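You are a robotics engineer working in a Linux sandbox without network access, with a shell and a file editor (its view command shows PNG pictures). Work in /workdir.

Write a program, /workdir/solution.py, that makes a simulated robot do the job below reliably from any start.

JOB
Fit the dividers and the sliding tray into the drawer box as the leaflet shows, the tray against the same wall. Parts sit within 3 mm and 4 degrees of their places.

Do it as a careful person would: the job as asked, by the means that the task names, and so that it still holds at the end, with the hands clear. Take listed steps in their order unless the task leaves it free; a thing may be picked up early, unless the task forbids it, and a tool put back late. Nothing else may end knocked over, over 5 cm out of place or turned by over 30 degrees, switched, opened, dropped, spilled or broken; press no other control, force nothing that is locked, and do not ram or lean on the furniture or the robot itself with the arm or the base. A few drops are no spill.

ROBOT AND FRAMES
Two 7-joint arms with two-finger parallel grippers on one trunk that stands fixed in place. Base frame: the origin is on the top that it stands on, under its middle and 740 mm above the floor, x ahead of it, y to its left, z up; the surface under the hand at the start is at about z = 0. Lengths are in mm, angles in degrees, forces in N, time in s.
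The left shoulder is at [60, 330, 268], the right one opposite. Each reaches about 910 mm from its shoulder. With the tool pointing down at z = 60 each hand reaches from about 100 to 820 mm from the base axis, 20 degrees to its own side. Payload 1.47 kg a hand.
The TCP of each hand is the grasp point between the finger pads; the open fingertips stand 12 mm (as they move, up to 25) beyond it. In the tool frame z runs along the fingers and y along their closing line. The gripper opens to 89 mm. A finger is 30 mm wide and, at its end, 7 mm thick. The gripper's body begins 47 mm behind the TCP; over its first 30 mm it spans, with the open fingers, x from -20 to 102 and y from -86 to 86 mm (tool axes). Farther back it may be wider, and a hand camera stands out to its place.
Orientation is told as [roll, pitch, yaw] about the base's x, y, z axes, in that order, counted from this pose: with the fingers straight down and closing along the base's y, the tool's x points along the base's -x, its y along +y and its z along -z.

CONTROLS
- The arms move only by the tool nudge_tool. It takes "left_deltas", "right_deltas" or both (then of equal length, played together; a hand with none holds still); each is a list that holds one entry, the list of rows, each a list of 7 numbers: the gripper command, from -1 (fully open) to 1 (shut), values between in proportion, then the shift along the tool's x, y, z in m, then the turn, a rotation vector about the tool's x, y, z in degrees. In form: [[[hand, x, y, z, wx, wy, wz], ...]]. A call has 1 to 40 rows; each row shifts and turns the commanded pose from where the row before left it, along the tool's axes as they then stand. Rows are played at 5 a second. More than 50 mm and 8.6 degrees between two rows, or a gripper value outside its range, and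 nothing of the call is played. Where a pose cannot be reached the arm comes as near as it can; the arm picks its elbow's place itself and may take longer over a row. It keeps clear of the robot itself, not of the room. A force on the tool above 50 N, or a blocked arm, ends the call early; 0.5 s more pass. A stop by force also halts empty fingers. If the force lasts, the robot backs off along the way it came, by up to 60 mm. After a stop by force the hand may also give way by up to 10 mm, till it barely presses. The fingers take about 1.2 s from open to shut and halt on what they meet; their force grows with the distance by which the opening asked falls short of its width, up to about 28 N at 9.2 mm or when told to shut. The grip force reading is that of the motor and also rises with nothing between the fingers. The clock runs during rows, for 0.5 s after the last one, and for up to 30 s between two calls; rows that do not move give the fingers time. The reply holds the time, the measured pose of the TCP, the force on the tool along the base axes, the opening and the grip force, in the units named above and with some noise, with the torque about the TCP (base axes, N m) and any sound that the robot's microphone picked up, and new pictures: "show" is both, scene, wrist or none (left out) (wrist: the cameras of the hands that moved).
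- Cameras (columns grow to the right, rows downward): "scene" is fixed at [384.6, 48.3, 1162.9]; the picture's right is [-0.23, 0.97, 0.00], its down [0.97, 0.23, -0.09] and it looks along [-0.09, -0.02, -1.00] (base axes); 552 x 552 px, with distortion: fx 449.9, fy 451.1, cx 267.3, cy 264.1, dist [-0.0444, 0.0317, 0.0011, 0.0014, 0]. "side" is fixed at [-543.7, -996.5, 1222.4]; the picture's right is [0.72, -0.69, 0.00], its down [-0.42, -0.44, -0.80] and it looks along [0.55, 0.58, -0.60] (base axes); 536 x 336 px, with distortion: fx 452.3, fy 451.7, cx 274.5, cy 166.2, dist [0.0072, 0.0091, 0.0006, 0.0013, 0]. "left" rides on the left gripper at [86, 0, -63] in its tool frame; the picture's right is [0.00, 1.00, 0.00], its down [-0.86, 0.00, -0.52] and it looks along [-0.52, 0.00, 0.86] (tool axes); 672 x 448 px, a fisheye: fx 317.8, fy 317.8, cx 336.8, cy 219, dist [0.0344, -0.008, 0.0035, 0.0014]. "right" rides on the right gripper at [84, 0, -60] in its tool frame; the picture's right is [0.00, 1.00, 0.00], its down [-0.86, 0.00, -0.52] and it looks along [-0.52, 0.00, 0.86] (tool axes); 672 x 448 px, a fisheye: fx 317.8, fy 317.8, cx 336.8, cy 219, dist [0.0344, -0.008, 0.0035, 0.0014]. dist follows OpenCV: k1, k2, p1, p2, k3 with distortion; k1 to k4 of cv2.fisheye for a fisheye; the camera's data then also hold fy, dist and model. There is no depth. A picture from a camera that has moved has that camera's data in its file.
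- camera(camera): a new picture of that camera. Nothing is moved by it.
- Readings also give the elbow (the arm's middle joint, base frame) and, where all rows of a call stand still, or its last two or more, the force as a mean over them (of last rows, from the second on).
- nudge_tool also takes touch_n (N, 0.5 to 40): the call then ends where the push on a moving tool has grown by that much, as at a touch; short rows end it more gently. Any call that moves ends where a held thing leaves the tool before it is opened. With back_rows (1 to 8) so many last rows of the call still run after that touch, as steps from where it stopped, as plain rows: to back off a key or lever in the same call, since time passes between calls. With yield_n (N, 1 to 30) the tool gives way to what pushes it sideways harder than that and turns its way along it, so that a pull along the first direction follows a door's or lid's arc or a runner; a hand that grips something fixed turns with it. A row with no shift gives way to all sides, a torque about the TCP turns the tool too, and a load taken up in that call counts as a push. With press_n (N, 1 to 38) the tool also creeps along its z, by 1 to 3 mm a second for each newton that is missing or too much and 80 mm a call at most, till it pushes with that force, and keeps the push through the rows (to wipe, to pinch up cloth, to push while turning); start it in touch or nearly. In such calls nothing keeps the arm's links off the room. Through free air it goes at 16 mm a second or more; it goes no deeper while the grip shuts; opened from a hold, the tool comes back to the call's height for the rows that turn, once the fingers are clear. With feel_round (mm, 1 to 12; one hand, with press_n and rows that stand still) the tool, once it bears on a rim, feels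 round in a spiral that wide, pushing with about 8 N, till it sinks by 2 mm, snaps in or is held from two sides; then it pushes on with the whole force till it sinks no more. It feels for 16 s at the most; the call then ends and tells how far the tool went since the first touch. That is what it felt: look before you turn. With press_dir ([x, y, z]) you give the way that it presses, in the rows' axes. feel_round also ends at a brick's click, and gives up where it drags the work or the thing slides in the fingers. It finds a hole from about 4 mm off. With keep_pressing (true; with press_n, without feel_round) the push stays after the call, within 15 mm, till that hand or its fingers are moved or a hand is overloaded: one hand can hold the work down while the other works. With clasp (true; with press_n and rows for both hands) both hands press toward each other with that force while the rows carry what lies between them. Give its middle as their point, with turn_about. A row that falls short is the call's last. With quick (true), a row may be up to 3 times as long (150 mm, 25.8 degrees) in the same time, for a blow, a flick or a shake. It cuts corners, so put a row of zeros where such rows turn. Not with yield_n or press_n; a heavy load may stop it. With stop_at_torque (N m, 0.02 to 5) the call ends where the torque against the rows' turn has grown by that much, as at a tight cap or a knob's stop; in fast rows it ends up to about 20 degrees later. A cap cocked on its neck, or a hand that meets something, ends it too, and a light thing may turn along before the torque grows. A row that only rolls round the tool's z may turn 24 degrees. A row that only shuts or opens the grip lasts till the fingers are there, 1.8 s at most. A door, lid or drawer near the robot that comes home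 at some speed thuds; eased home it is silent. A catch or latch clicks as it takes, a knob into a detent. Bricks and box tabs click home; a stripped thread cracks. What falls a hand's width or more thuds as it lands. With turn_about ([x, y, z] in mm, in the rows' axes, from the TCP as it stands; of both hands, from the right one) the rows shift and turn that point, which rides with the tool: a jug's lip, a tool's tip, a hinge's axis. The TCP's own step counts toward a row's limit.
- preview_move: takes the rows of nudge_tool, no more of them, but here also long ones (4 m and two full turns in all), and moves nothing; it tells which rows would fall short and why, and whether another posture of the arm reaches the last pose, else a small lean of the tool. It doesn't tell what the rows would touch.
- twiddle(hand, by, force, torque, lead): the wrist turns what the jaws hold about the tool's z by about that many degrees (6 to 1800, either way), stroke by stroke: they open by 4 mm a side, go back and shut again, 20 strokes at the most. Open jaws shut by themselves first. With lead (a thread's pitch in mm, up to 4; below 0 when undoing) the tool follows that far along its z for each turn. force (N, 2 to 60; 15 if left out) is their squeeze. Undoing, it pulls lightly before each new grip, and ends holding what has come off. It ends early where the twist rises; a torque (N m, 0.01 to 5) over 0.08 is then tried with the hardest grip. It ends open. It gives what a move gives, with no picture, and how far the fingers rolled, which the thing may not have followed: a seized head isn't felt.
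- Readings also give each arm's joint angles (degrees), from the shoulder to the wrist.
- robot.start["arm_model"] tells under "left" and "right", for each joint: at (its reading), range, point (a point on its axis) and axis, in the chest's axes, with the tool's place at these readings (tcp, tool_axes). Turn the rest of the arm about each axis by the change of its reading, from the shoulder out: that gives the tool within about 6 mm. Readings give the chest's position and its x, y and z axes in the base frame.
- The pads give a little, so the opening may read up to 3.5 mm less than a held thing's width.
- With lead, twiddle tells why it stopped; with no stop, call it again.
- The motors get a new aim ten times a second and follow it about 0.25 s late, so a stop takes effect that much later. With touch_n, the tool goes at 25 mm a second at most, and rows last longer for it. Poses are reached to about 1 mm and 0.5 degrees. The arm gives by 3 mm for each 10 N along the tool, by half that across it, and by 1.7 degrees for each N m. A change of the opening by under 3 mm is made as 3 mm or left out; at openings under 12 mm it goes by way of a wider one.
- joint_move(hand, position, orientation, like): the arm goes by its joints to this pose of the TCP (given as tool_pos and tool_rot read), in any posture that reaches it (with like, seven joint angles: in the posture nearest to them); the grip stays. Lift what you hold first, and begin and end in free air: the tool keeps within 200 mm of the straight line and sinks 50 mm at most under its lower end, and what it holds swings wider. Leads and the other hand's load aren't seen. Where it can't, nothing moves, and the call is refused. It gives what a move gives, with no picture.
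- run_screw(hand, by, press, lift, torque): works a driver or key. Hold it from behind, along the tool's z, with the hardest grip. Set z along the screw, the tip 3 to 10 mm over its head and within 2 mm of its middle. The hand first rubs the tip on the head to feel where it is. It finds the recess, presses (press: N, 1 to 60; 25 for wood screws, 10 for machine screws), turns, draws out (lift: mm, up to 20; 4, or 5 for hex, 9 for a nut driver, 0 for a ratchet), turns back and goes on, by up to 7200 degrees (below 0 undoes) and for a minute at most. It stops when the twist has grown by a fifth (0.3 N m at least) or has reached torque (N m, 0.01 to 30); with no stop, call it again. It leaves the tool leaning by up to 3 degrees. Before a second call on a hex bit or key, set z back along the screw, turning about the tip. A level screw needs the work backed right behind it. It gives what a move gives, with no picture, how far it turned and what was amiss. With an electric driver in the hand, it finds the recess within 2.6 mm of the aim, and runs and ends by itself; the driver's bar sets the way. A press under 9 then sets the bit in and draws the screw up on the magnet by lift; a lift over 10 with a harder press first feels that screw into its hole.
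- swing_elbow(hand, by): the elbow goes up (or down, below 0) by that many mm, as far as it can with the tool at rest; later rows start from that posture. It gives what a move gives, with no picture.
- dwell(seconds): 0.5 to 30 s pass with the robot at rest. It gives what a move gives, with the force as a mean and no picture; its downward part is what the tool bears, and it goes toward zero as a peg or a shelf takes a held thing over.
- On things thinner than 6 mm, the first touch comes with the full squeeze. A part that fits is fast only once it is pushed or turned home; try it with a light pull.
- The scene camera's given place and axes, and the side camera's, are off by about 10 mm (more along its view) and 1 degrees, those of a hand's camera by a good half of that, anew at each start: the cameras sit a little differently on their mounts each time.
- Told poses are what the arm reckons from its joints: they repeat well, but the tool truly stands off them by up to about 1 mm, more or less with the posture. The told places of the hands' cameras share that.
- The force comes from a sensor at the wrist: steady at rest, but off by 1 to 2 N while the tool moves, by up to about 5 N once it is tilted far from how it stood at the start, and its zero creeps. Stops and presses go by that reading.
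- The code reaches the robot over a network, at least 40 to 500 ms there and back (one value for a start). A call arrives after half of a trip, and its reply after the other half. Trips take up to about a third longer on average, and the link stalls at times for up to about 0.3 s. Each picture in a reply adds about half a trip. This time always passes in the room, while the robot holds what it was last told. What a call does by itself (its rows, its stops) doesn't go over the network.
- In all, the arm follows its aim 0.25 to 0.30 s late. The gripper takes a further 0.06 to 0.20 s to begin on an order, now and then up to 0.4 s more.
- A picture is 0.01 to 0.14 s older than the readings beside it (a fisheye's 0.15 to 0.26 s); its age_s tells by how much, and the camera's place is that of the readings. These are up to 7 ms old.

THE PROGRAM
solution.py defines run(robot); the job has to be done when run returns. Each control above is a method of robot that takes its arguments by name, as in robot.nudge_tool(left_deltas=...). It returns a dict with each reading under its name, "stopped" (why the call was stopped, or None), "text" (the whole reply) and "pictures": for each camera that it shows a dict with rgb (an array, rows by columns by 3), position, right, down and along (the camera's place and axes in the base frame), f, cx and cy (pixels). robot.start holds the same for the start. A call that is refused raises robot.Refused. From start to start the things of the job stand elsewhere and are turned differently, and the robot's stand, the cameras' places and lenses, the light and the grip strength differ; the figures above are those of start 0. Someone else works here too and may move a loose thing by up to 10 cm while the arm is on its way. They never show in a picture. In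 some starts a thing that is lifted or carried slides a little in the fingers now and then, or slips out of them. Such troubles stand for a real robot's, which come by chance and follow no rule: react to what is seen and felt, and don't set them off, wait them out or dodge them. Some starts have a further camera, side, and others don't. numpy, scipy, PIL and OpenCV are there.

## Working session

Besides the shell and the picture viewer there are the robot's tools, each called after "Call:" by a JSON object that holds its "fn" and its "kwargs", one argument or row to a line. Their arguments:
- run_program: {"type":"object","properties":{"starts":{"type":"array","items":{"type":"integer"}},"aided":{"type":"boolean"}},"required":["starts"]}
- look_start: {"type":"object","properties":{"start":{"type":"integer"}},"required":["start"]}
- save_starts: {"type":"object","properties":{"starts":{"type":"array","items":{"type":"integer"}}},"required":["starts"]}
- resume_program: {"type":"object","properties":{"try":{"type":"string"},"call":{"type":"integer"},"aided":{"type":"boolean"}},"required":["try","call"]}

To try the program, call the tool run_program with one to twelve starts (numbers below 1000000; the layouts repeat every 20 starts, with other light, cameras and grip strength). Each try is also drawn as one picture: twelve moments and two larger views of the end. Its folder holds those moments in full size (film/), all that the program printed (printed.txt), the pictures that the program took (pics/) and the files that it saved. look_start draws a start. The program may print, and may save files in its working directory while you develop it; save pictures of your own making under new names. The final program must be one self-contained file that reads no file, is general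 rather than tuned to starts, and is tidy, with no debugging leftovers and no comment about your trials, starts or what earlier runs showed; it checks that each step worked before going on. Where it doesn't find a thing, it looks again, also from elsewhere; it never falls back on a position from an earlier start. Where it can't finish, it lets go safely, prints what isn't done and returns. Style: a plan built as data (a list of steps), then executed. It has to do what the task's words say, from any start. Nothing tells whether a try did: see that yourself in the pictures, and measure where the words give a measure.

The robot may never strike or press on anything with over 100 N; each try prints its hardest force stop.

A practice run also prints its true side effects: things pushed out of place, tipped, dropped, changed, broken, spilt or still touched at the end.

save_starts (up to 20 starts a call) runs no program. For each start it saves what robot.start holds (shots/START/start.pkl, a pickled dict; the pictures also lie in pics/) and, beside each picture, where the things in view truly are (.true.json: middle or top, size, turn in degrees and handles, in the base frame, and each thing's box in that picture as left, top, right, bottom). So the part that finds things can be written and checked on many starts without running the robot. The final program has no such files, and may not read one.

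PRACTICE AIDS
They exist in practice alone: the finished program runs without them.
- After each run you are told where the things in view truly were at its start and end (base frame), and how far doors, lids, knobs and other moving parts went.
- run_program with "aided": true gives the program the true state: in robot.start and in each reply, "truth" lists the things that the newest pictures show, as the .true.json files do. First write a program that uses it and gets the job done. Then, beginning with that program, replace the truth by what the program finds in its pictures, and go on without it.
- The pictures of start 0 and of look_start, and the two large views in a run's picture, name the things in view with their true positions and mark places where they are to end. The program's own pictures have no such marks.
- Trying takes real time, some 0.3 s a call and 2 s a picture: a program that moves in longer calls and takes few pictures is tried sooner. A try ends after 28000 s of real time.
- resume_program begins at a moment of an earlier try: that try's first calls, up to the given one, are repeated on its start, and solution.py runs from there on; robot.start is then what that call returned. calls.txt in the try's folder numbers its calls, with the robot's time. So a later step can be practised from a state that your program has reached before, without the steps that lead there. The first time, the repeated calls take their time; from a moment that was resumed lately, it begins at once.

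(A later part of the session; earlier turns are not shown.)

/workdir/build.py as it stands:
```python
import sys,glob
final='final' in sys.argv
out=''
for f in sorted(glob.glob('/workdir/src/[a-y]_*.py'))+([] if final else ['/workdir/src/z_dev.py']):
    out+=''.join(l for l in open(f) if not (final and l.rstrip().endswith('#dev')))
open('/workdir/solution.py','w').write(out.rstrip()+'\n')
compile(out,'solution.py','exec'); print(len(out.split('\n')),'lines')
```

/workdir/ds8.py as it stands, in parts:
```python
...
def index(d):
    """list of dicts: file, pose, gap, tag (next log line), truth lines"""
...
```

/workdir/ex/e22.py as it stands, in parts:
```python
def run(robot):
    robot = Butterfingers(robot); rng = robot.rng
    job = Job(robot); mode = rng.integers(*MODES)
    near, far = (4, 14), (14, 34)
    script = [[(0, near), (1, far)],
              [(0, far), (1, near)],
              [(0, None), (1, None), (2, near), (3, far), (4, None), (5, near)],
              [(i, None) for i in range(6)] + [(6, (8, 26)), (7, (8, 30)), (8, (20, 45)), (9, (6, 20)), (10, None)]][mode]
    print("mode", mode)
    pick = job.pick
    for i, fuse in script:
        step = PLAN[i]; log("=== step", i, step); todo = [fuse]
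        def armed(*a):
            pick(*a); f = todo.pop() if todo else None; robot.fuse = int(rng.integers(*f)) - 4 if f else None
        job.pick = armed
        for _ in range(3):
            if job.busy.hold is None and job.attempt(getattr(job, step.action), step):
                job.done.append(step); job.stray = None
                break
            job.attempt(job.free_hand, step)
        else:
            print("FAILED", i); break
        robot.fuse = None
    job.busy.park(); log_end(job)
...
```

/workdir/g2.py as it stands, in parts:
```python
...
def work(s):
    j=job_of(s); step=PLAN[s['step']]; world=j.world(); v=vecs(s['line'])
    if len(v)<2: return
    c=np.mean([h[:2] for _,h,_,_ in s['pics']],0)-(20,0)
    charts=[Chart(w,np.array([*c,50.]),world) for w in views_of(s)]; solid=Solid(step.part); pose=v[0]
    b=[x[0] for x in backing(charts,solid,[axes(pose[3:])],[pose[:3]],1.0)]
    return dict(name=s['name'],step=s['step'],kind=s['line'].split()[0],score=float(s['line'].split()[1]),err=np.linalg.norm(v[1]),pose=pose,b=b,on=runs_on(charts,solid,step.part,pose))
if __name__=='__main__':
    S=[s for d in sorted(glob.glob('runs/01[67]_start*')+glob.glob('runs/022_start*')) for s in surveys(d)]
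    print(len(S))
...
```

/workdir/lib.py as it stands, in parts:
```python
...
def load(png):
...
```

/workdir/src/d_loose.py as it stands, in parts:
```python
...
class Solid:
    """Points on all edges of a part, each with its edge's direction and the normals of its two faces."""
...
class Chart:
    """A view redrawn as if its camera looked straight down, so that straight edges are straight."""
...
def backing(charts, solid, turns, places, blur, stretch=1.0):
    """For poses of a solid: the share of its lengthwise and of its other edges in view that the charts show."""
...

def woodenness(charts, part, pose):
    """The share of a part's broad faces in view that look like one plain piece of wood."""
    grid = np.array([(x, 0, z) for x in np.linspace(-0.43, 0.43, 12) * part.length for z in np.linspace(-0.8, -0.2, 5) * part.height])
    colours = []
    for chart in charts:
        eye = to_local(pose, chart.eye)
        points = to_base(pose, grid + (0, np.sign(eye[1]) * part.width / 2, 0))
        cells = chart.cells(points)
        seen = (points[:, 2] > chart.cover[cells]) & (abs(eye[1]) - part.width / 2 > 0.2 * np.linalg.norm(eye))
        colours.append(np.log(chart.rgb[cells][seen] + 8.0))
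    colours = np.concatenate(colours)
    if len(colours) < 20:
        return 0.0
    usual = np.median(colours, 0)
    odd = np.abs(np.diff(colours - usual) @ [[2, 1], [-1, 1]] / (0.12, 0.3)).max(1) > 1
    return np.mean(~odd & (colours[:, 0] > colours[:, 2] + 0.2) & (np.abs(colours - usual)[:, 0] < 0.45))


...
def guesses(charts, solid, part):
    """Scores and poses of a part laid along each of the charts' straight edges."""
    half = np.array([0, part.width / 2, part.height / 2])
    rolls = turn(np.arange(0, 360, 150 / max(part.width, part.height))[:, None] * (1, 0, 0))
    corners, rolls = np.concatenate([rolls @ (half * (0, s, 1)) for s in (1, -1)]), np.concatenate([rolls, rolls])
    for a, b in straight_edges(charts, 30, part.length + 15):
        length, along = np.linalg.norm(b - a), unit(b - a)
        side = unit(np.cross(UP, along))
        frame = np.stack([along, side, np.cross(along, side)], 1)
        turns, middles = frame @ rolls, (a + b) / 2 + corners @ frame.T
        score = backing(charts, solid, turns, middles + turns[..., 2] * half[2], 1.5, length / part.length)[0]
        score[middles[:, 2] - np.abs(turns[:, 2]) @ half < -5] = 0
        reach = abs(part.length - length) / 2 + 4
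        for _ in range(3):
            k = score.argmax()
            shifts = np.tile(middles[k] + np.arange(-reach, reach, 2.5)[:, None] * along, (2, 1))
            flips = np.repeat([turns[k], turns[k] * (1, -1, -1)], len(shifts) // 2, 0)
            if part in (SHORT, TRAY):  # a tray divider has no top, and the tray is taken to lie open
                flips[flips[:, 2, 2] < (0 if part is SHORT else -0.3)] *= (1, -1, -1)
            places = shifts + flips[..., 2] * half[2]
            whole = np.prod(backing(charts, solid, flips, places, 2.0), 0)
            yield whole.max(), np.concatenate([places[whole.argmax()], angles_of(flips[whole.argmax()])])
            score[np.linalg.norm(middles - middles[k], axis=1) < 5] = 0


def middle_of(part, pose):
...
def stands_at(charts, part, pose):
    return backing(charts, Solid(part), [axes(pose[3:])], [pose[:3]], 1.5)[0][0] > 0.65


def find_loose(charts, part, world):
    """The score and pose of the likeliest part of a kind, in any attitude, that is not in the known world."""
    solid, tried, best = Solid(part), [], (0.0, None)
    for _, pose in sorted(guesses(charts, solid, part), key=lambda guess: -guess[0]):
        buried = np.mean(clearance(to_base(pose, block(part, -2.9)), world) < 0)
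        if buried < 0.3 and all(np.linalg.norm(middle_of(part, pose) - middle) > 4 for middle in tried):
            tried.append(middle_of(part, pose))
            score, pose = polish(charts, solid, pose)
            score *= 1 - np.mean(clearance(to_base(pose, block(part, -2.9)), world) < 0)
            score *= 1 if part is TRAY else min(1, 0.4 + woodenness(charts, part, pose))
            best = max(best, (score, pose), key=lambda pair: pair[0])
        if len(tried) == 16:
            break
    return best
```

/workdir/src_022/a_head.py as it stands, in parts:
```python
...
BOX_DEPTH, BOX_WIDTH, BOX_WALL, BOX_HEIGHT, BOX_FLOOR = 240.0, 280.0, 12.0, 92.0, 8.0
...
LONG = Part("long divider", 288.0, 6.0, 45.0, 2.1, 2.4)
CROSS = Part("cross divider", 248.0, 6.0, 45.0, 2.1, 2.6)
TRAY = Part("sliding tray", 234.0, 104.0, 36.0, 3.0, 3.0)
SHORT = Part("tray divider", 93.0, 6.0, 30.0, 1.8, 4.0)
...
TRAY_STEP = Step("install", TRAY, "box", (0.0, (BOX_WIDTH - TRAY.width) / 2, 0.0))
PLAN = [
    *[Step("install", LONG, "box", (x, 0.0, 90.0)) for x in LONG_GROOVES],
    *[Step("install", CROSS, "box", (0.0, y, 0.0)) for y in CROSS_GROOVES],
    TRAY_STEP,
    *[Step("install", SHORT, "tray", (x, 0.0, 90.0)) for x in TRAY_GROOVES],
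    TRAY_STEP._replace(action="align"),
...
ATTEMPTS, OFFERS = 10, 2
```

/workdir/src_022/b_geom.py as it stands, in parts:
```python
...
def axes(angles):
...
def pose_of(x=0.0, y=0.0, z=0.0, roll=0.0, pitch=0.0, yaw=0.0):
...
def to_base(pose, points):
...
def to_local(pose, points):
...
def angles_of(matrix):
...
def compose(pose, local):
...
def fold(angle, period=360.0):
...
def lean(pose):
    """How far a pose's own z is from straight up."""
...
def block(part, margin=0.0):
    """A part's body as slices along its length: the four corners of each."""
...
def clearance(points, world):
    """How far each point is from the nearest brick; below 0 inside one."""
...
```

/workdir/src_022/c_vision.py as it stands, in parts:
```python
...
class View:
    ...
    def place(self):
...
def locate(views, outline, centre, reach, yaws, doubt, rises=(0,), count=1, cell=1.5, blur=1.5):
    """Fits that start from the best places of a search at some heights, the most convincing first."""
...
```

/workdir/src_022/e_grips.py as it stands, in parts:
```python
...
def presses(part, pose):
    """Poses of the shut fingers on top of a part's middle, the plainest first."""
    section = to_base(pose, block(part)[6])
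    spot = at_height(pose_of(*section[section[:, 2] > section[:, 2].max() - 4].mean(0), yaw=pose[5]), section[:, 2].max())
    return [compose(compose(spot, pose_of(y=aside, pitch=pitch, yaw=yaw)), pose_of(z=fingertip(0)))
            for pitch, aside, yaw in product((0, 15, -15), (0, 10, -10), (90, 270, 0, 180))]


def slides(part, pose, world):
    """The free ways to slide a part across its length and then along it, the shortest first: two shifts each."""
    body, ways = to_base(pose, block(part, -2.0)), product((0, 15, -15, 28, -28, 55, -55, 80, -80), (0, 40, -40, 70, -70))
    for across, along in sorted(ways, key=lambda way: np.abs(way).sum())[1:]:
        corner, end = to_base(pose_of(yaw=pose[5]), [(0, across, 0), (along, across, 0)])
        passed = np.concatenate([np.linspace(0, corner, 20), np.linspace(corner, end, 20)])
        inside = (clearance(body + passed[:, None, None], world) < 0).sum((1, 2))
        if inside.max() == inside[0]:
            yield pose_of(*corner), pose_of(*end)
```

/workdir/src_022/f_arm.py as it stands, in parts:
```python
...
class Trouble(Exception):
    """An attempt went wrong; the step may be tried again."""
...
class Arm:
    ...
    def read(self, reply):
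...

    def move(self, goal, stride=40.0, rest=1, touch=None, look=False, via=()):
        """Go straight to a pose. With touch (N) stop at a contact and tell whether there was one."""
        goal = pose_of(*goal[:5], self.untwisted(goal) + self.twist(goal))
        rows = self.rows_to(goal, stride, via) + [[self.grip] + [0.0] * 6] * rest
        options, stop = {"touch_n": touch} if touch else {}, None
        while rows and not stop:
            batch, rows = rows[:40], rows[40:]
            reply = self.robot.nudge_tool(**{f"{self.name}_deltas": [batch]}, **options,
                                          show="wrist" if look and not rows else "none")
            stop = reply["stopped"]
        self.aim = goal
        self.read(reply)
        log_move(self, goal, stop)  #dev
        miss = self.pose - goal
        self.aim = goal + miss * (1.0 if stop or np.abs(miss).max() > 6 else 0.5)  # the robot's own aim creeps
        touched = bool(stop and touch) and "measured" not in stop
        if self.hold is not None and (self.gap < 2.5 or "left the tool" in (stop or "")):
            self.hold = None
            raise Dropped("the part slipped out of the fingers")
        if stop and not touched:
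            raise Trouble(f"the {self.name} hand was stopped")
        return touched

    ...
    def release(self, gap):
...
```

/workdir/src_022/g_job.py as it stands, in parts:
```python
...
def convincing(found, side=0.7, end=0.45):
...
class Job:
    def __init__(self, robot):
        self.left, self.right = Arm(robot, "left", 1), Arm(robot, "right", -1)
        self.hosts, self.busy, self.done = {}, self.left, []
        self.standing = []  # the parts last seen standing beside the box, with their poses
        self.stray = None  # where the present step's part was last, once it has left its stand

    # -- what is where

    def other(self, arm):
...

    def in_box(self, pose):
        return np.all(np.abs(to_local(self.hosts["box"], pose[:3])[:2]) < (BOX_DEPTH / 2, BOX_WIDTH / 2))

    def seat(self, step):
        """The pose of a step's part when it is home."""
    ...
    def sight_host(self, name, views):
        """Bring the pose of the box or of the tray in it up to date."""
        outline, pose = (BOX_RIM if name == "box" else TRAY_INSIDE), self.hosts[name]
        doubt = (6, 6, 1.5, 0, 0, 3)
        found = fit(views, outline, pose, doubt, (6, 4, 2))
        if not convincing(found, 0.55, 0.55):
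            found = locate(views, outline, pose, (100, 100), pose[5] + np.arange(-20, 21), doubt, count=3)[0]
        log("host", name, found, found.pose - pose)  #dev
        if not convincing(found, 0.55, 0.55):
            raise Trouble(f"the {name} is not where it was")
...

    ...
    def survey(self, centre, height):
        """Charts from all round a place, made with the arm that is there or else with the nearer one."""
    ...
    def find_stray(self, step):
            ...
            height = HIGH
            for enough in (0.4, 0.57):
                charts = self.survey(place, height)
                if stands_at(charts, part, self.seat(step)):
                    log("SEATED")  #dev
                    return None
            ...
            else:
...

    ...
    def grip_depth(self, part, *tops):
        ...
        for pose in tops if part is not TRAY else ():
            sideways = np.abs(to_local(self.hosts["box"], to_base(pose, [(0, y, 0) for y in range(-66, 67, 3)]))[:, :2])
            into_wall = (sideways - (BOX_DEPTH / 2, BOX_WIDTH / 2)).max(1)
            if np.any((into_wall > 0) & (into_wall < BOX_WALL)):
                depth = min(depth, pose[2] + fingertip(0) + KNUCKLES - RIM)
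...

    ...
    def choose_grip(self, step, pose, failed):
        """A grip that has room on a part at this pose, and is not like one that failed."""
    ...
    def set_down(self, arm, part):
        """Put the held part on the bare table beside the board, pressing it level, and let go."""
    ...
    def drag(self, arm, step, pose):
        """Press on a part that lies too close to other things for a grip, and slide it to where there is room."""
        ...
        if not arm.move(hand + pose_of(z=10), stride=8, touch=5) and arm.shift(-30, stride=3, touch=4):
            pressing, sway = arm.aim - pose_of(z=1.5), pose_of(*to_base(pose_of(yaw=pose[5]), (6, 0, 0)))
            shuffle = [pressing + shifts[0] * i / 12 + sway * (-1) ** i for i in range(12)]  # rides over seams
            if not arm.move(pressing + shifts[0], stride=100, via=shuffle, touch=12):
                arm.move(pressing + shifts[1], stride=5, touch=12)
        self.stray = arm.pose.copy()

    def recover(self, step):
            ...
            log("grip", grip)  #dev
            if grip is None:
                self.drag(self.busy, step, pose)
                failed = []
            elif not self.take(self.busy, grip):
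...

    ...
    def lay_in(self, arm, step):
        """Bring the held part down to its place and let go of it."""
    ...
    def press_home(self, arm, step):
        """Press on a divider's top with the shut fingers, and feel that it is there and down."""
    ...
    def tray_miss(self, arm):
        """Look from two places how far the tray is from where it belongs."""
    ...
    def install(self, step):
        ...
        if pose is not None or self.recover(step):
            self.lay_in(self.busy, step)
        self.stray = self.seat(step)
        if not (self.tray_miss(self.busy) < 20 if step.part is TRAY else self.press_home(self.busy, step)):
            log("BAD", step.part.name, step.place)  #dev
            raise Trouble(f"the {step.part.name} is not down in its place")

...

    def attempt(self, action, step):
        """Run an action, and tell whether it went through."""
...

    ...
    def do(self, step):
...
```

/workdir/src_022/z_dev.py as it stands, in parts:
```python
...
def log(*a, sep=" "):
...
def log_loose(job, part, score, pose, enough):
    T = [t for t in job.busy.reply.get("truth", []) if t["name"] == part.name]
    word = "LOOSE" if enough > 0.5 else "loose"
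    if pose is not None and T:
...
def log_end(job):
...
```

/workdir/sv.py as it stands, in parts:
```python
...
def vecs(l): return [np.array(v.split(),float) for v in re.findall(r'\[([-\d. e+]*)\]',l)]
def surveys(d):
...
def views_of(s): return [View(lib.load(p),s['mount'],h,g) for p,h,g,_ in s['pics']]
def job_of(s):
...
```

```bash
cd /workdir && cat tmp/g2.txt | head; cat /tmp/bash_jobs.1000/1182428f9944/stderr | tail -20; for d in runs/01[67]_start*; do echo -n "$(grep -ci '^loose' $d/log.txt) "; done
```

```text
779
ValueError: Expected `angles` to be at most 2-dimensional with width equal to number of axes specified, got (0,) for shape
"""

The above exception was the direct cause of the following exception:

Traceback (most recent call last):
  File "/workdir/g2.py", line 18, in <module>
    with Pool(2) as p: R=[r for r in p.map(work,S,1) if r]
                                     ~~~~~^^^^^^^^^^
ValueError: Expected `angles` to be at most 2-dimensional with width equal to number of axes specified, got (0,) for shape

real	18m47.887s
user	36m43.237s
sys	0m17.533s
bash: line 178: column: command not found
8 10 8 8 6 4 6 4 2 8 4 18 105 4 18 18 111 22 104 6 8 107 
```

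```bash
cd /workdir && python3 - <<'EOF'
s=open('g2.py').read()
s=s.replace("if len(v)<2: return","if len(v)<2 or len(v[0])!=6: return")
s=s.replace("""    S=[s for d in sorted(glob.glob('runs/01[67]_start*')+glob.glob('runs/022_start*')) for s in surveys(d)]""",
"""    S=[s for d in sorted(glob.glob('runs/017_start*')+glob.glob('runs/022_start*')) for s in list(surveys(d))[:26]]
    S=[s for i,s in enumerate(S) if float(s['line'].split()[1])>0.4 and (float(s['line'].split()[1])<0.7 or i%3==0)]""")
open('g2.py','w').write(s)
EOF
time python3 g2.py > tmp/g2.txt; cat > g3.py <<'EOF'
import pickle,numpy as np
R=pickle.load(open('tmp/g2.pkl','rb'))
T=[r for r in R if r['err']<6]; F=[r for r in R if r['err']>20]
print(len(T),len(F))
for name,f in (('raw',lambda r:r['score']),('min',lambda r:r['score']*(1-min(r['on'])/r['b'][0])),('mean',lambda r:r['score']*(1-0.7*np.mean(r['on'])/r['b'][0])),('mean1',lambda r:r['score']*(1-np.mean(r['on']))),('max',lambda r:r['score']*(1-0.7*max(r['on'])))):
    t=np.sort([f(r) for r in T]); g=np.sort([f(r) for r in F])[::-1]
    print(name,'true low',t[:14].round(2),'false high',g[:14].round(2))
f=lambda r:r['score']*(1-np.mean(r['on']))
for r in sorted(T,key=f)[:14]: print('T',r['name'],r['step'],r['kind'],r['score'],np.round(r['b'],2),r['on'].round(2),r['pose'].round())
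for r in sorted(F,key=f)[::-1][:14]: print('F',r['name'],r['step'],r['kind'],r['score'],np.round(r['b'],2),r['on'].round(2),r['pose'].round(),round(r['err']))
EOF
python3 g3.py
```

```text
60 131
raw true low [0.42 0.43 0.44 0.44 0.49 0.52 0.52 0.53 0.53 0.54 0.54 0.56 0.56 0.58] false high [0.81 0.81 0.8  0.79 0.75 0.75 0.74 0.74 0.73 0.72 0.68 0.67 0.67 0.66]
min true low [0.42 0.42 0.43 0.44 0.49 0.52 0.52 0.53 0.53 0.54 0.54 0.55 0.56 0.57] false high [0.8  0.79 0.79 0.77 0.75 0.74 0.74 0.73 0.71 0.71 0.67 0.66 0.66 0.65]
mean true low [0.41 0.42 0.42 0.44 0.48 0.49 0.51 0.51 0.51 0.52 0.52 0.52 0.53 0.55] false high [0.8  0.79 0.78 0.77 0.74 0.73 0.73 0.72 0.72 0.71 0.66 0.66 0.66 0.65]
mean1 true low [0.42 0.42 0.42 0.44 0.48 0.5  0.51 0.51 0.52 0.52 0.52 0.52 0.54 0.55] false high [0.8  0.79 0.77 0.77 0.74 0.73 0.72 0.72 0.72 0.71 0.66 0.65 0.65 0.65]
max true low [0.41 0.42 0.42 0.44 0.48 0.48 0.5  0.5  0.51 0.51 0.52 0.52 0.52 0.55] false high [0.8  0.79 0.78 0.78 0.74 0.73 0.72 0.72 0.71 0.71 0.66 0.65 0.65 0.64]
T 173 9 loose 0.42 [0.39 0.41] [0.02 0.  ] [ 356.  516.   29.    1.   -2. -179.]
T 169 7 LOOSE 0.44 [0.57 0.31] [0.02 0.07] [323. 116. 103.  -1.   4. -91.]
T 173 9 LOOSE 0.43 [0.62 0.37] [0.   0.02] [356. 517.  28.   2.   1.   0.]
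T 169 7 loose 0.44 [0.69 0.35] [0. 0.] [323. 118. 101.  -3.  -1. -89.]
T 166 7 loose 0.49 [0.8  0.24] [0.02 0.01] [ 344.   -7.   96.   -1.    2. -108.]
T 170 4 LOOSE 0.54 [0.61 0.47] [0.   0.16] [390. 132.  74.  -0.  -0.   0.]
T 173 7 LOOSE 0.52 [0.81 0.35] [0.05 0.01] [ 356. -467.   29.   -1.    2.  180.]
T 170 4 loose 0.54 [0.71 0.4 ] [0.  0.1] [390. 131.  71.  -0.   0.   0.]
T 173 7 loose 0.52 [0.63 0.39] [0.01 0.  ] [ 355. -467.   30.    1.   -0.  179.]
T 170 4 loose 0.53 [0.64 0.45] [0.   0.04] [389. 131.  71.  -0.  -0.   0.]
T 170 4 LOOSE 0.56 [0.6  0.52] [0.14 0.  ] [ 390.  131.   72.    0.   -0. -180.]
T 173 7 loose 0.53 [0.52 0.45] [0.02 0.  ] [ 443. -316.   46.    1.    1.  180.]
T 170 4 LOOSE 0.6 [0.6  0.49] [0.01 0.18] [390. 131.  71.  -0.   0.   0.]
T 171 7 loose 0.56 [0.76 0.43] [0.02 0.01] [ 356.  513.   30.    1.   -1. -180.]
F 160 2 loose 0.8 [0.83 0.74] [0. 0.] [ 380.  214.  107.  -90.   -0. -180.] 500
F 162 3 loose 0.79 [0.83 0.73] [0.01 0.  ] [389.   7.  80.  90. -14.  -0.] 485
F 156 2 loose 0.81 [0.82 0.79] [0.03 0.06] [374. 236.  29. -91.   0.  -2.] 487
F 156 2 loose 0.81 [0.79 0.81] [0.04 0.06] [374. 236.  28.  90.  -0. 178.] 486
F 157 2 loose 0.75 [0.73 0.73] [0.01 0.01] [ 376.   80.   29.  -90.   -0. -180.] 396
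F 157 2 loose 0.74 [0.76 0.72] [0.01 0.01] [ 376.   80.   29.  -90.   -0. -180.] 435
F 161 3 loose 0.75 [0.87 0.54] [0.06 0.01] [ 354.  514.   44.    0.    0. -180.] 652
F 158 2 loose 0.74 [0.84 0.62] [0.   0.05] [379.  49. 105.  -1.  21. 177.] 484
F 159 2 loose 0.73 [0.7  0.71] [0.02 0.02] [378. 179.  29.  90.  -0.   0.] 428
F 159 2 loose 0.72 [0.67 0.73] [0.01 0.03] [378. 180.  29.  89.   0.   1.] 465
F 156 2 loose 0.67 [0.7  0.64] [0.03 0.01] [375. 236.  31.  86.   0. 178.] 473
F 162 2 loose 0.67 [0.86 0.53] [0.02 0.02] [384.  89. 117.  12. -15.  -4.] 484
F 157 2 loose 0.66 [0.72 0.7 ] [0.   0.02] [376.  80.  30. -89.   0. 180.] 467
F 162 3 loose 0.68 [0.93 0.52] [0.08 0.01] [ 362. -419.   45.    0.    0. -180.] 620
real	4m37.695s
user	9m2.229s
sys	0m7.347s
```

```bash
cd /workdir && sed -i "s/F=\[r for r in R if r\['err'\]>20\]/F=[r for r in R if r['err']>20 and (int(r['name'])>163 or r['pose'][0]>510)]/" g3.py && python3 g3.py | grep -v "^T"
```

```text
60 100
raw true low [0.42 0.43 0.44 0.44 0.49 0.52 0.52 0.53 0.53 0.54 0.54 0.56 0.56 0.58] false high [0.56 0.55 0.55 0.55 0.54 0.54 0.54 0.54 0.53 0.53 0.52 0.52 0.52 0.52]
min true low [0.42 0.42 0.43 0.44 0.49 0.52 0.52 0.53 0.53 0.54 0.54 0.55 0.56 0.57] false high [0.49 0.49 0.48 0.48 0.47 0.47 0.47 0.47 0.46 0.45 0.45 0.44 0.42 0.42]
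mean true low [0.41 0.42 0.42 0.44 0.48 0.49 0.51 0.51 0.51 0.52 0.52 0.52 0.53 0.55] false high [0.45 0.41 0.39 0.38 0.36 0.36 0.33 0.33 0.33 0.33 0.32 0.32 0.31 0.31]
mean1 true low [0.42 0.42 0.42 0.44 0.48 0.5  0.51 0.51 0.52 0.52 0.52 0.52 0.54 0.55] false high [0.45 0.42 0.42 0.39 0.38 0.36 0.36 0.36 0.36 0.35 0.35 0.35 0.35 0.34]
max true low [0.41 0.42 0.42 0.44 0.48 0.48 0.5  0.5  0.51 0.51 0.52 0.52 0.52 0.55] false high [0.45 0.42 0.41 0.41 0.38 0.37 0.37 0.37 0.37 0.37 0.36 0.36 0.36 0.35]
F 169 7 loose 0.46 [0.44 0.46] [0.01 0.02] [296. 115. 104.  90.   0. -90.] 23
F 158 3 loose 0.52 [0.5  0.51] [0.06 0.31] [518.  13. 117.  -4.  -1. -90.] 451
F 169 7 loose 0.43 [0.46 0.34] [0.02 0.04] [326. 115. 104. -86.   2. -91.] 22
F 163 3 loose 0.46 [0.59 0.36] [0.05 0.24] [532. 212.  57.  -1.  -1.  90.] 573
F 158 3 loose 0.47 [0.53 0.48] [0.17 0.19] [518.  28. 117.   4.   0.  90.] 435
F 170 4 loose 0.47 [0.54 0.45] [0.17 0.29] [517. -23. 122.  -4.  -0. -90.] 150
F 173 7 loose 0.46 [0.4  0.55] [0.42 0.01] [470. -56.  70.  88.  -1. 180.] 249
F 160 3 loose 0.47 [0.47 0.46] [0.03 0.45] [ 538. -299.   49.    1.   -0.  -91.] 545
F 167 8 loose 0.47 [0.46 0.5 ] [0.48 0.  ] [472. -34.  73. -83.  -1. 179.] 204
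F 158 3 loose 0.47 [0.58 0.39] [0.37 0.12] [534. 297.  58.  -1.   1. -90.] 643
F 163 3 loose 0.45 [0.46 0.37] [0.2  0.25] [ 532. -355.   14.  180.    1.  -90.] 682
F 170 4 loose 0.44 [0.53 0.38] [0.36 0.06] [533. 257.  58.  -2.   1. -90.] 183
F 163 3 loose 0.44 [0.53 0.39] [0.23 0.21] [ 532. -357.   15.  180.    0.   90.] 681
F 167 8 loose 0.47 [0.45 0.49] [0.   0.53] [472. -34.  73.  83.   0.  -1.] 204
```

```bash
cd /workdir && python3 - <<'EOF'
import re
def sub(f,a,b,n=1):
    s=open(f).read(); assert s.count(a)>=1,(f,a); open(f,'w').write(s.replace(a,b) if n==0 else s.replace(a,b,n))
D,E,F,G='src/d_loose.py','src/e_grips.py','src/f_arm.py','src/g_job.py'
sub(D,'''def woodenness(''','''def boundedness(charts, solid, part, pose):
    """Less than 1 as far as the lengthwise edges run on beyond a part's ends, as those of the furniture do."""
    places = to_base(pose, [(s * (part.length / 2 + 22), 0, 0) for s in (1, -1)])
    return 1 - backing(charts, solid, [axes(pose[3:])] * 2, places, 1.0, 30 / part.length)[0].mean()


def woodenness(''')
sub(D,'''            yield whole.max(), np.concatenate([places[whole.argmax()], angles_of(flips[whole.argmax()])])
''','''            pose = np.concatenate([places[whole.argmax()], angles_of(flips[whole.argmax()])])
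            yield whole.max() * boundedness(charts, solid, part, pose) ** 2, pose
''')
sub(D,'''[0][0] > 0.65''','''[0][0] > (0.3 if part is SHORT else 0.65)''')
sub(D,'''            score *= 1 - np.mean(clearance(to_base(pose, block(part, -2.9)), world) < 0)
''','''            score *= (1 - buried(pose)) * boundedness(charts, solid, part, pose)
''')
sub(D,'''    solid, tried, best = Solid(part), [], (0.0, None)
''','''    def buried(pose):
        return np.mean(clearance(to_base(pose, block(part, -2.9)), world) < 0)

    solid, tried, best = Solid(part), [], (0.0, None)
''')
sub(D,'''        buried = np.mean(clearance(to_base(pose, block(part, -2.9)), world) < 0)
        if buried < 0.3 and''','''        if buried(pose) < 0.3 and''')
EOF
cat > g4.py <<'EOF'
from sv import *
import sys,time,pickle
from multiprocessing import Pool
cv2.setNumThreads(1)
def work(s):
    j=job_of(s); step=PLAN[s['step']]; v=vecs(s['line']); b=j.hosts['box']
    if s['step']>=7: j.standing=[(SHORT,pose_of(x,b[1]+y,42)) for x,y in ((301,-338),(441,-338),(371,-378))]
    elif s['step']<6: j.standing=[(CROSS,pose_of(371,b[1]+y,57)) for y in (197,233,305,341)]
    world=j.world(); t=time.time()
    c=np.mean([h[:2] for _,h,_,_ in s['pics']],0)-(20,0)
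    charts=[Chart(w,np.array([*c,50.]),world) for w in views_of(s)]
    score,pose=find_loose(charts,step.part,world)
    if pose is None: return s['name']+' none'
    return '%s %d %s c=%s old %s err %.0f | new %.2f moved %.0f %s %.0fs'%(s['name'],s['step'],s['line'].split()[0],c.round(),s['line'].split()[1],np.linalg.norm(v[1]),score,np.linalg.norm(middle_of(step.part,pose)-middle_of(step.part,v[0])),pose.round(),time.time()-t)
if __name__=='__main__':
    S=[s for d in sorted(glob.glob('runs/022_start*')) for s in [t for t in surveys(d) if float(t['line'].split()[1])<0.68 and len(vecs(t['line']))>1][:12]]
    print(len(S))
    with Pool(2) as p:
        for r in p.imap(work,S): print(r,flush=True)
EOF
time python3 g4.py
```

```text
75
164 6 LOOSE c=[391.  99.] old 0.67 err 1 | new 0.66 moved 0 [ 386.   99.  120.    0.   10. -179.] 15s
165 7 LOOSE c=[374. -40.] old 0.63 err 1 | new 0.60 moved 0 [371. -55.  51.  86.  35.  -6.] 7s
165 7 loose c=[373. -55.] old 0.64 err 1 | new 0.63 moved 0 [371. -55.  51. -87. -35. 174.] 7s
165 7 LOOSE c=[374. -40.] old 0.63 err 1 | new 0.61 moved 0 [371. -55.  51.  85.  35.  -6.] 7s
166 7 loose c=[326.  56.] old 0.49 err 1 | new 0.47 moved 0 [ 344.   -7.   95.   -1.    2. -108.] 6s
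167 7 loose c=[399. 567.] old 0.58 err 2 | new 0.63 moved 1 [357. 566.  29.   2.  -1.  -0.] 6s
167 7 LOOSE c=[359. 566.] old 0.66 err 2 | new 0.63 moved 1 [357. 566.  29.   0.  -0.  -0.] 6s
167 8 loose c=[383. 163.] old 0.47 err 204 | new 0.36 moved 1 [473. -34.  73.  83.   3.   0.] 7s
167 8 LOOSE c=[402. -19.] old 0.47 err 187 | new 0.37 moved 67 [ 555. -139.   54.   -0.   65.   90.] 7s
167 8 loose c=[384.  74.] old 0.51 err 205 | new 0.39 moved 374 [384. 158. 103.  -1.  -0. -89.] 7s
167 8 LOOSE c=[ 402. -178.] old 0.52 err 194 | new 0.37 moved 187 [ 375. -297.   52.    2.   -2.  175.] 6s
167 8 loose c=[384. 304.] old 0.42 err 283 | new 0.39 moved 279 [382. 168. 100.   2.  -0.  90.] 6s
167 8 LOOSE c=[402. 394.] old 0.44 err 217 | new 0.24 moved 84 [535. 223.  66.   7.  -5.  90.] 6s
167 8 loose c=[ 385. -156.] old 0.52 err 185 | new 0.37 moved 189 [ 373. -293.   62.  -12.    3.   -3.] 7s
167 8 LOOSE c=[ 402. -367.] old 0.55 err 216 | new 0.34 moved 210 [ 550. -225.   77.   -0.   31.  -91.] 6s
167 8 loose c=[383. 524.] old 0.42 err 204 | new 0.27 moved 35 [535. 290.  70.  -2.  36. -92.] 7s
167 8 LOOSE c=[402. 284.] old 0.42 err 285 | new 0.36 moved 280 [384. 168. 104.  -1.   2. -91.] 7s
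168 7 loose c=[326.  63.] old 0.67 err 1 | new 0.60 moved 1 [ 319.  -20.   91.   -9.   21. -114.] 7s
168 7 LOOSE c=[322. -14.] old 0.62 err 1 | new 0.63 moved 0 [ 319.  -19.   92.   -9.   21. -115.] 7s
168 7 loose c=[ 357. -466.] old 0.60 err 1 | new 0.60 moved 0 [ 354. -465.   30.    0.   -1.   -0.] 6s
168 7 LOOSE c=[ 356. -465.] old 0.61 err 1 | new 0.67 moved 0 [ 353. -465.   29.   -0.   -1.   -0.] 15s
169 7 loose c=[323. 112.] old 0.43 err 22 | new 0.40 moved 1 [326. 116. 103. -87.   2. -90.] 7s
169 7 LOOSE c=[313. 115.] old 0.43 err 10 | new 0.42 moved 16 [323. 118. 102.  -3.   2. -91.] 7s
169 7 loose c=[383.  25.] old 0.46 err 23 | new 0.45 moved 0 [296. 115. 104.  90.   0. -90.] 7s
169 7 LOOSE c=[313. 115.] old 0.44 err 6 | new 0.41 moved 2 [324. 118. 103.  -1.   4. -91.] 8s
169 7 loose c=[382. 255.] old 0.44 err 6 | new 0.45 moved 1 [324. 119. 102.   2.   1.  91.] 7s
169 7 LOOSE c=[325. 118.] old 0.42 err 11 | new 0.43 moved 1 [322. 101. 100.  11.  -0.  90.] 7s
169 7 loose c=[ 384. -205.] old 0.53 err 197 | new 0.36 moved 51 [ 553. -397.   74.   -3.    1.   89.] 7s
169 7 LOOSE c=[ 402. -421.] old 0.45 err 164 | new 0.30 moved 121 [ 557. -435.   69.  -10.   81.   82.] 6s
169 7 loose c=[381. 475.] old 0.42 err 243 | new 0.28 moved 128 [532. 300. 114.   2.  86. -88.] 6s
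169 7 LOOSE c=[402. 220.] old 0.51 err 212 | new 0.35 moved 210 [324. 117. 106.  -2.   2. -90.] 7s
169 7 loose c=[ 385. -425.] old 0.49 err 180 | new 0.34 moved 236 [ 301. -321.   51.    3.   -1.   -1.] 7s
169 7 LOOSE c=[ 402. -273.] old 0.51 err 198 | new 0.38 moved 37 [ 558. -448.   56.  -25.  -86.  115.] 7s
170 4 loose c=[399.  51.] old 0.48 err 163 | new 0.39 moved 161 [390. 131.  92.   2.   1.   0.] 11s
170 4 LOOSE c=[402.  56.] old 0.42 err 177 | new 0.37 moved 184 [ 391.  128.   95.   -6.   -1. -180.] 11s
170 4 loose c=[382. -25.] old 0.47 err 150 | new 0.39 moved 10 [518. -27. 131.  -4.  -0. -90.] 12s
170 4 LOOSE c=[402. -23.] old 0.46 err 164 | new 0.35 moved 103 [ 539. -192.  146.  -90.   84. -179.] 12s
170 4 loose c=[381. 205.] old 0.53 err 1 | new 0.54 moved 0 [390. 131.  71.  -0.  -0.   0.] 12s
170 4 LOOSE c=[392. 131.] old 0.54 err 4 | new 0.51 moved 1 [391. 132.  73.  -0.  -1. 180.] 12s
170 4 loose c=[ 381. -254.] old 0.43 err 387 | new 0.38 moved 239 [ 364. -320.   57.   -1.    0.  180.] 12s
170 4 LOOSE c=[ 402. -450.] old 0.45 err 231 | new 0.36 moved 169 [ 363. -322.   56.    4.   -0.   -1.] 11s
170 4 loose c=[381. 425.] old 0.44 err 183 | new 0.33 moved 13 [531. 260.  46.   0.   0. -90.] 10s
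170 4 loose c=[391. 131.] old 0.54 err 2 | new 0.51 moved 0 [390. 131.  71.  -0.   0.   0.] 20s
170 4 LOOSE c=[392. 132.] old 0.56 err 1 | new 0.51 moved 1 [390. 131.  71.  -0.   0.   0.] 11s
170 4 loose c=[382. 204.] old 0.60 err 2 | new 0.55 moved 1 [ 389.  131.   71.    0.    0. -180.] 11s
171 7 loose c=[399. 514.] old 0.56 err 2 | new 0.59 moved 1 [357. 513.  30.  -1.   1.   0.] 8s
171 7 LOOSE c=[358. 513.] old 0.65 err 2 | new 0.63 moved 1 [356. 513.  30.   0.   1. 180.] 6s
171 9 loose c=[402.   9.] old 0.61 err 2 | new 0.59 moved 0 [404. -45.  57.  85.  44.  82.] 8s
171 9 LOOSE c=[391. -44.] old 0.64 err 1 | new 0.63 moved 0 [374. -43.  54. -96.  44.  82.] 7s
171 9 loose c=[375. 515.] old 0.59 err 2 | new 0.58 moved 0 [355. 514.  30.  -1.  -0. 180.] 6s
171 9 LOOSE c=[357. 514.] old 0.67 err 2 | new 0.68 moved 1 [356. 514.  29.   0.  -2. 180.] 7s
172 7 loose c=[324.  14.] old 0.39 err 91 | new 0.50 moved 89 [ 323.  -50.   68.  -21.   87. -110.] 7s
172 7 loose c=[381. -25.] old 0.44 err 213 | new 0.28 moved 192 [ 468. -161.  107.   29.    0.   -0.] 26s
172 7 LOOSE c=[402.  28.] old 0.51 err 295 | new 0.35 moved 214 [526.  12. 150. -89. -76.  -1.] 27s
172 7 loose c=[381. 205.] old 0.54 err 205 | new 0.32 moved 290 [252.  87. 119.  90.   2. -92.] 12s
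172 7 LOOSE c=[402. -24.] old 0.42 err 231 | new 0.58 moved 231 [323. -19.  66. -47. -90. -40.] 18s
172 7 loose c=[ 381. -255.] old 0.52 err 142 | new 0.42 moved 145 [ 443. -358.   49.    4.   -1. -180.] 7s
172 7 LOOSE c=[ 402. -456.] old 0.47 err 179 | new 0.32 moved 49 [ 551. -456.   49.    9.  -81.  -98.] 6s
172 7 loose c=[381. 425.] old 0.48 err 358 | new 0.31 moved 111 [534. 335. 118.  -1. -80. -87.] 6s
172 7 LOOSE c=[402. 255.] old 0.46 err 401 | new 0.37 moved 197 [537.  97.  58.  67. -85.  20.] 6s
172 7 loose c=[ 381. -475.] old 0.46 err 92 | new 0.31 moved 96 [ 439. -372.   63.   -5.   -0. -180.] 7s
172 7 LOOSE c=[ 402. -369.] old 0.47 err 160 | new 0.30 moved 76 [ 551. -432.   86.   37.   88.  126.] 6s
172 7 loose c=[324.  14.] old 0.35 err 136 | new 0.31 moved 91 [ 297. -105.   70.   91.   -0.  179.] 7s
173 6 loose c=[402.  65.] old 0.66 err 0 | new 0.63 moved 0 [386.  26. 121.   0. -10. -11.] 17s
173 7 loose c=[324.  62.] old 0.64 err 1 | new 0.64 moved 0 [ 322.  -21.   90.  -13.   24. -119.] 8s
173 7 LOOSE c=[324. -15.] old 0.66 err 1 | new 0.60 moved 0 [ 322.  -21.   90.  -13.   24. -119.] 7s
173 7 loose c=[ 358. -466.] old 0.53 err 5 | new 0.48 moved 174 [ 357. -467.   29.   -1.    0.   -0.] 6s
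173 7 LOOSE c=[ 402. -317.] old 0.51 err 178 | new 0.47 moved 197 [ 356. -466.   30.   -0.   -1.  179.] 6s
173 7 loose c=[ 382. -426.] old 0.48 err 196 | new 0.37 moved 195 [ 357. -467.   29.   -0.    1.   -1.] 6s
173 7 LOOSE c=[ 402. -478.] old 0.56 err 149 | new 0.54 moved 205 [ 356. -467.   28.   -1.    2.  179.] 6s
173 7 loose c=[ 383. -206.] old 0.52 err 1 | new 0.51 moved 0 [ 355. -467.   30.   -1.    1.   -1.] 7s
173 7 LOOSE c=[ 357. -467.] old 0.52 err 1 | new 0.53 moved 0 [ 356. -467.   29.   -0.    1.  180.] 6s
173 7 loose c=[383.  24.] old 0.46 err 249 | new 0.34 moved 0 [470. -56.  70.  88.  -1. 180.] 8s
173 7 LOOSE c=[402. -71.] old 0.50 err 188 | new 0.41 moved 180 [ 443. -309.   48.   13.   -1.    1.] 7s
173 7 loose c=[384. 254.] old 0.45 err 403 | new 0.28 moved 70 [502. 130. 136. -24.  -1.  91.] 7s
real	5m30.048s
user	10m47.003s
sys	0m1.148s
```

```bash
cd /workdir && python3 - <<'EOF'
def sub(f,a,b,n=1):
    s=open(f).read(); assert s.count(a)>=1,(f,a); open(f,'w').write(s.replace(a,b) if n==0 else s.replace(a,b,n))
D,E,F,G='src/d_loose.py','src/e_grips.py','src/f_arm.py','src/g_job.py'
sub(E,"product((0, 15, -15), (0, 10, -10), (90, 270, 0, 180))]","product((0, 10, -10, 20, -20), (0, 7, -7, 13, -13), (90, 270, 0, 180))]")
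sub(E,'''    """The free ways to slide a part across its length and then along it, the shortest first: two shifts each."""
    body, ways = to_base(pose, block(part, -2.0)), product((0, 15, -15, 28, -28, 55, -55, 80, -80), (0, 40, -40, 70, -70))
    for across, along in sorted(ways, key=lambda way: np.abs(way).sum())[1:]:
''','''    """The free ways to slide a part across its length and then along it, the easiest first: two shifts each."""
    body, ways = to_base(pose, block(part, -2.0)), product((0, 15, -15, 28, -28, 55, -55, 80, -80), (0, 30, -30, 50, -50, 75, -75))
    topples = part is not TRAY and abs(fold(lean(pose), 180)) < 30
    for across, along in sorted(ways, key=lambda way: np.abs(way) @ (6 if topples else 1, 1))[1:]:
''')
sub(F,'''    def move(self, goal, stride=40.0, rest=1, touch=None, look=False, via=()):
        """Go straight to a pose. With touch (N) stop at a contact and tell whether there was one."""
''','''    def move(self, goal, stride=40.0, rest=1, touch=None, press=None, look=False, via=()):
        """Go straight to a pose. With touch (N) stop at a contact and tell whether there was one; with
        press (N) keep up that push along the fingers."""
''')
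sub(F,'''options, stop = {"touch_n": touch} if touch else {}, None''','''options, stop = {"touch_n": touch} if touch else {"press_n": press} if press else {}, None''')
sub(F,'''(1.0 if stop or np.abs(miss).max() > 6 else 0.5)''','''(1.0 if stop or press or np.abs(miss).max() > 6 else 0.5)''')
sub(G,'''            pressing, sway = arm.aim - pose_of(z=1.5), pose_of(*to_base(pose_of(yaw=pose[5]), (6, 0, 0)))
            shuffle = [pressing + shifts[0] * i / 12 + sway * (-1) ** i for i in range(12)]  # rides over seams
            if not arm.move(pressing + shifts[0], stride=100, via=shuffle, touch=12):
                arm.move(pressing + shifts[1], stride=5, touch=12)
''','''            for leg in (shifts[0], shifts[1] - shifts[0]):
                if np.linalg.norm(leg) > 1:
                    arm.move(arm.aim + 1.1 * leg, stride=3, press=8, via=[arm.aim] * 4)
''')
sub(G,'''    def in_box(self, pose):
        return np.all(np.abs(to_local(self.hosts["box"], pose[:3])[:2]) < (BOX_DEPTH / 2, BOX_WIDTH / 2))
''','''    def from_box(self, points):
        """How far points are out from the inside of the box's walls, as seen from above."""
        return (np.abs(to_local(self.hosts["box"], points)[..., :2]) - (BOX_DEPTH / 2, BOX_WIDTH / 2)).max(-1)
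''')
sub(G,'''            sideways = np.abs(to_local(self.hosts["box"], to_base(pose, [(0, y, 0) for y in range(-66, 67, 3)]))[:, :2])
            into_wall = (sideways - (BOX_DEPTH / 2, BOX_WIDTH / 2)).max(1)
''','''            into_wall = self.from_box(to_base(pose, [(0, y, 0) for y in range(-66, 67, 3)]))
''')
sub(G,'''            if convincing(found, 0.85, 0.2) and right_wood and not twin and not self.in_box(found.pose) \\
                    and abs(found.pose[2] - centre[2]) < 4:
''','''            free = self.from_box(found.pose[:3]) > BOX_WALL + 30 and abs(found.pose[2] - centre[2]) < 4
            if convincing(found, 0.85, 0.2) and right_wood and free and not twin:
''')
sub(G,'''            for enough in (0.4, 0.57):
                charts = self.survey(place, height)
                if stands_at(charts, part, self.seat(step)):
''','''            for enough in (0.33, 0.46):
                charts = self.survey(place, height)
                if self.may_be_home and stands_at(charts, part, self.seat(step)):
''')
sub(G,'''        self.stray = None  # where the present step's part was last, once it has left its stand
''','''        self.stray = None  # where the present step's part was last, once it has left its stand
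        self.may_be_home = True  # not so once its place was felt or seen to be empty
''')
sub(G,'''            if grip is None:
                self.drag(self.busy, step, pose)
''','''            if grip is None and self.from_box(pose[:3]) > 0 and part in dict(self.standing):
                self.stray = None
                raise Trouble(f"the loose {part.name} has to wait till the others are out of its way")
            if grip is None:
                self.drag(self.busy, step, pose)
''')
sub(G,'''            self.lay_in(self.busy, step)
        self.stray = self.seat(step)
        if not (self.tray_miss(self.busy) < 20 if step.part is TRAY else self.press_home(self.busy, step)):
            log("BAD", step.part.name, step.place)  #dev
''','''            self.may_be_home = True
            self.lay_in(self.busy, step)
        self.stray = self.seat(step)
        self.may_be_home = self.tray_miss(self.busy) < 20 if step.part is TRAY else self.press_home(self.busy, step)
        if not self.may_be_home:
            log("BAD", step.part.name, step.place)  #dev
''')
sub(G,'''        if not convincing(found, 0.55, 0.55):
            found = locate(''','''        if not convincing(found, 0.55, 0.4):
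            found = locate(''')
sub(G,'''        if not convincing(found, 0.55, 0.55):
            raise Trouble(f"the {name} is not''','''        if not convincing(found, 0.55, 0.4):
            raise Trouble(f"the {name} is not''')
sub('src/z_dev.py','enough > 0.5','enough > 0.4')
EOF
grep -h "^host" runs/01[3-7]_start*/log.txt runs/022*/log.txt | python3 -c "
import sys,re,numpy as np
for name in ('box','tray'):
    pass
R=[(l.split()[1],*map(float,l.split(']')[1].split()[:2]),l) for l in sys.stdin]
for name in ('box','tray'):
    r=np.array([x[1:3] for x in R if x[0]==name]); print(name,len(r),np.percentile(r,[0,1,5,50],axis=0).round(2).tolist())
for x in R:
    if min(x[1:3])<0.62: print(x[3].strip())
"
```

```text
box 305 [[0.66, 0.53], [0.74, 0.7], [0.82, 0.86], [0.99, 0.98]]
tray 99 [[0.9, 0.76], [0.92, 0.78], [0.96, 1.0], [1.0, 1.0]]
host box [383.32  24.21 103.94   0.     0.     0.01] 1.00 0.53 [ 0.9   0.1  -0.06  0.    0.   -0.14]
```

```bash
cd /workdir && python3 - <<'EOF'
def sub(f,a,b,n=1):
    s=open(f).read(); assert s.count(a)>=1,(f,a); open(f,'w').write(s.replace(a,b) if n==0 else s.replace(a,b,n))
G='src/g_job.py'
s=open(G).read(); s=s[:s.index('    def attempt(self, action, step):')]+'''    def attempt(self, action, *details):
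        """Run an action, and tell whether it went through."""
        try:
            action(*details)
            return True
        except Trouble as trouble:
            print("Trouble:", trouble)
            log("TROUBLE", str(trouble))  #dev
            if isinstance(trouble, Dropped):
                self.stray = self.busy.pose.copy()
            return False

    def free_hand(self, arm, part):
        """Put down a part that is being carried, and let go of anything else where it stands."""
        if arm.hold is not None:
            self.set_down(arm, part)
        elif arm.grip == 1 and arm.gap > 2.5:
            arm.release(arm.gap + 10)

    def do(self, step):
        """Carry out a step of the plan, trying again after a trouble, and tell whether it is done."""
        log("=== step", len(self.done), step)  #dev
        for _ in range(ATTEMPTS):
            if self.busy.hold is None and self.attempt(getattr(self, step.action), step):
                self.done.append(step)
                self.stray = None
                return True
            self.attempt(self.free_hand, self.busy, step.part)
        return False


def run(robot):
    job = Job(robot)
    for number, step in enumerate(PLAN):
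        if not job.do(step):
            print("Not done:", "; ".join(f"{later.action} {later.part.name}" for later in PLAN[number:]))
            break
    else:
        print("Done: each part was felt or seen to be in its place.")
    for arm in (job.busy, job.other(job.busy)):
        job.attempt(arm.park)
    log_end(job)  #dev
'''
open(G,'w').write(s)
sub('ex/e22.py','job.attempt(job.free_hand, step)','job.attempt(job.free_hand, job.busy, step.part)')
EOF
python3 build.py; cat > f10.py <<'EOF'
from sv import *
import time,json,pickle,sv
st=pickle.load(open('shots/0/start.pkl','rb'))
class R: start=st
def test(by,pose,part,others,n):
    j=Job(R); j.hosts['box']=pose_of(381,by,104); j.done=PLAN[:n]; j.standing=[(p,pose_of(371,by+y,57)) for p,y in others]
    j.hosts['tray']=j.seat(TRAY_STEP)
    if pose[1]<-130: j.busy=j.right
    step=PLAN[n]; t=time.time(); g=j.choose_grip(step,pose,[]); print('by',by,pose.round(),'grip',g and (g.side,g.hand),'%.1fs'%(time.time()-t))
    if g: return
    class Stop(Exception): pass
    def lg(*a): print('   ',a[1].round(),a[2][0][:2].round(),a[2][1][:2].round(),'%.1fs'%(time.time()-t)); raise Stop
    sv.log=lg
    try: j.drag(j.busy,step,pose)
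    except Stop: pass
    except Trouble as e: print('   ',e,'%.1fs'%(time.time()-t))
def at(part,x,y,z,roll,yaw=0): return compose(pose_of(x,y,z,roll,0,yaw),pose_of(z=part.height/2))
C=CROSS
by=-26
test(by,pose_of(389.5,130.5,71.5),C,[],5)
test(by,pose_of(371,130.5,71.5),C,[],5)
test(by,pose_of(371,130.5,57),C,[],5)
test(by,at(C,375,by+178,29,90),C,[],5)
test(by,at(C,381,by+116,68,90),C,[],3)
test(by,at(LONG,283,by,23,90,90),LONG,[],0)
test(by,at(SHORT,375,by-170,15,90),SHORT,[],7)
test(by,at(SHORT,375,by-124,68,90),SHORT,[],7)
test(by,at(SHORT,381,by-112,23,90,90),SHORT,[],7)
test(by,at(SHORT,381,by+88,75,90,0),SHORT,[],7)
test(by,at(SHORT,381,by+110,75,90,0),SHORT,[],7)
EOF
python3 f10.py
```

```text
1366 lines
by -26 [390. 130.  72.   0.   0.   0.] grip None 5.9s
    [390. 144.  96.   0.   0.  90.] [ 0. 15.] [ 0. 15.] 17.5s
by -26 [371. 130.  72.   0.   0.   0.] grip None 6.2s
    [371. 144.  96.   0.   0.  90.] [ 0. 15.] [ 0. 15.] 23.5s
by -26 [371. 130.  57.   0.   0.   0.] grip None 5.9s
    [371. 148.  82.  -0.  10.  90.] [ 0. 15.] [ 0. 15.] 22.5s
by -26 [375. 130.  29.  90.   0.   0.] grip None 3.6s
    [375. 152.  57.   0.   0. -90.] [ 0. 28.] [ 0. 28.] 8.2s
by -26 [381.  68.  68.  90.   0.   0.] grip None 3.9s
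    [381.  90.  96.   0.   0.  90.] [  0. -15.] [  0. -15.] 4.8s
by -26 [306. -26.  23.  90.   0.  90.] grip None 3.5s
    [283. -26.  51.   0.   0. 180.] [15. -0.] [15. 30.] 20.8s
by -26 [ 375. -211.   15.   90.    0.    0.] grip None 2.5s
    [ 375. -203.   43.    0.    0.   90.] [  0. -55.] [  0. -55.] 21.6s
by -26 [ 375. -165.   68.   90.    0.    0.] grip None 2.6s
    [ 375. -150.   96.    0.    0.   90.] [ 0. 28.] [ 0. 28.] 5.9s
by -26 [ 396. -138.   23.   90.    0.   90.] grip None 2.6s
    there is no room to get hold of the tray divider 9.7s
by -26 [381.  47.  75.  90.   0.   0.] grip ('edges', array([398.44,  62.  ,  96.52,   0.  ,   0.  , 180.  ])) 0.3s
by -26 [381.  69.  75.  90.   0.   0.] grip None 2.6s
    there is no room to get hold of the tray divider 43.0s
```

```bash
cd /workdir && python3 - <<'EOF'
def sub(f,a,b,n=1):
    s=open(f).read(); assert s.count(a)>=1,(f,a); open(f,'w').write(s.replace(a,b) if n==0 else s.replace(a,b,n))
sub('src/e_grips.py','''    body, ways = to_base(pose, block(part, -2.0)), product((0, 15, -15, 28, -28, 55, -55, 80, -80), (0, 30, -30, 50, -50, 75, -75))
    topples = part is not TRAY and abs(fold(lean(pose), 180)) < 30
''','''    body, topples = to_base(pose, block(part, -2.0)), part is not TRAY and abs(fold(lean(pose), 180)) < 30
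    ways = product((0, 14, -14, 21, -21, 28, -28, 42, -42, 56, -56, 80, -80), (0, 35, -35, 70, -70))
''')
EOF
python3 build.py
```

```text
1366 lines
```

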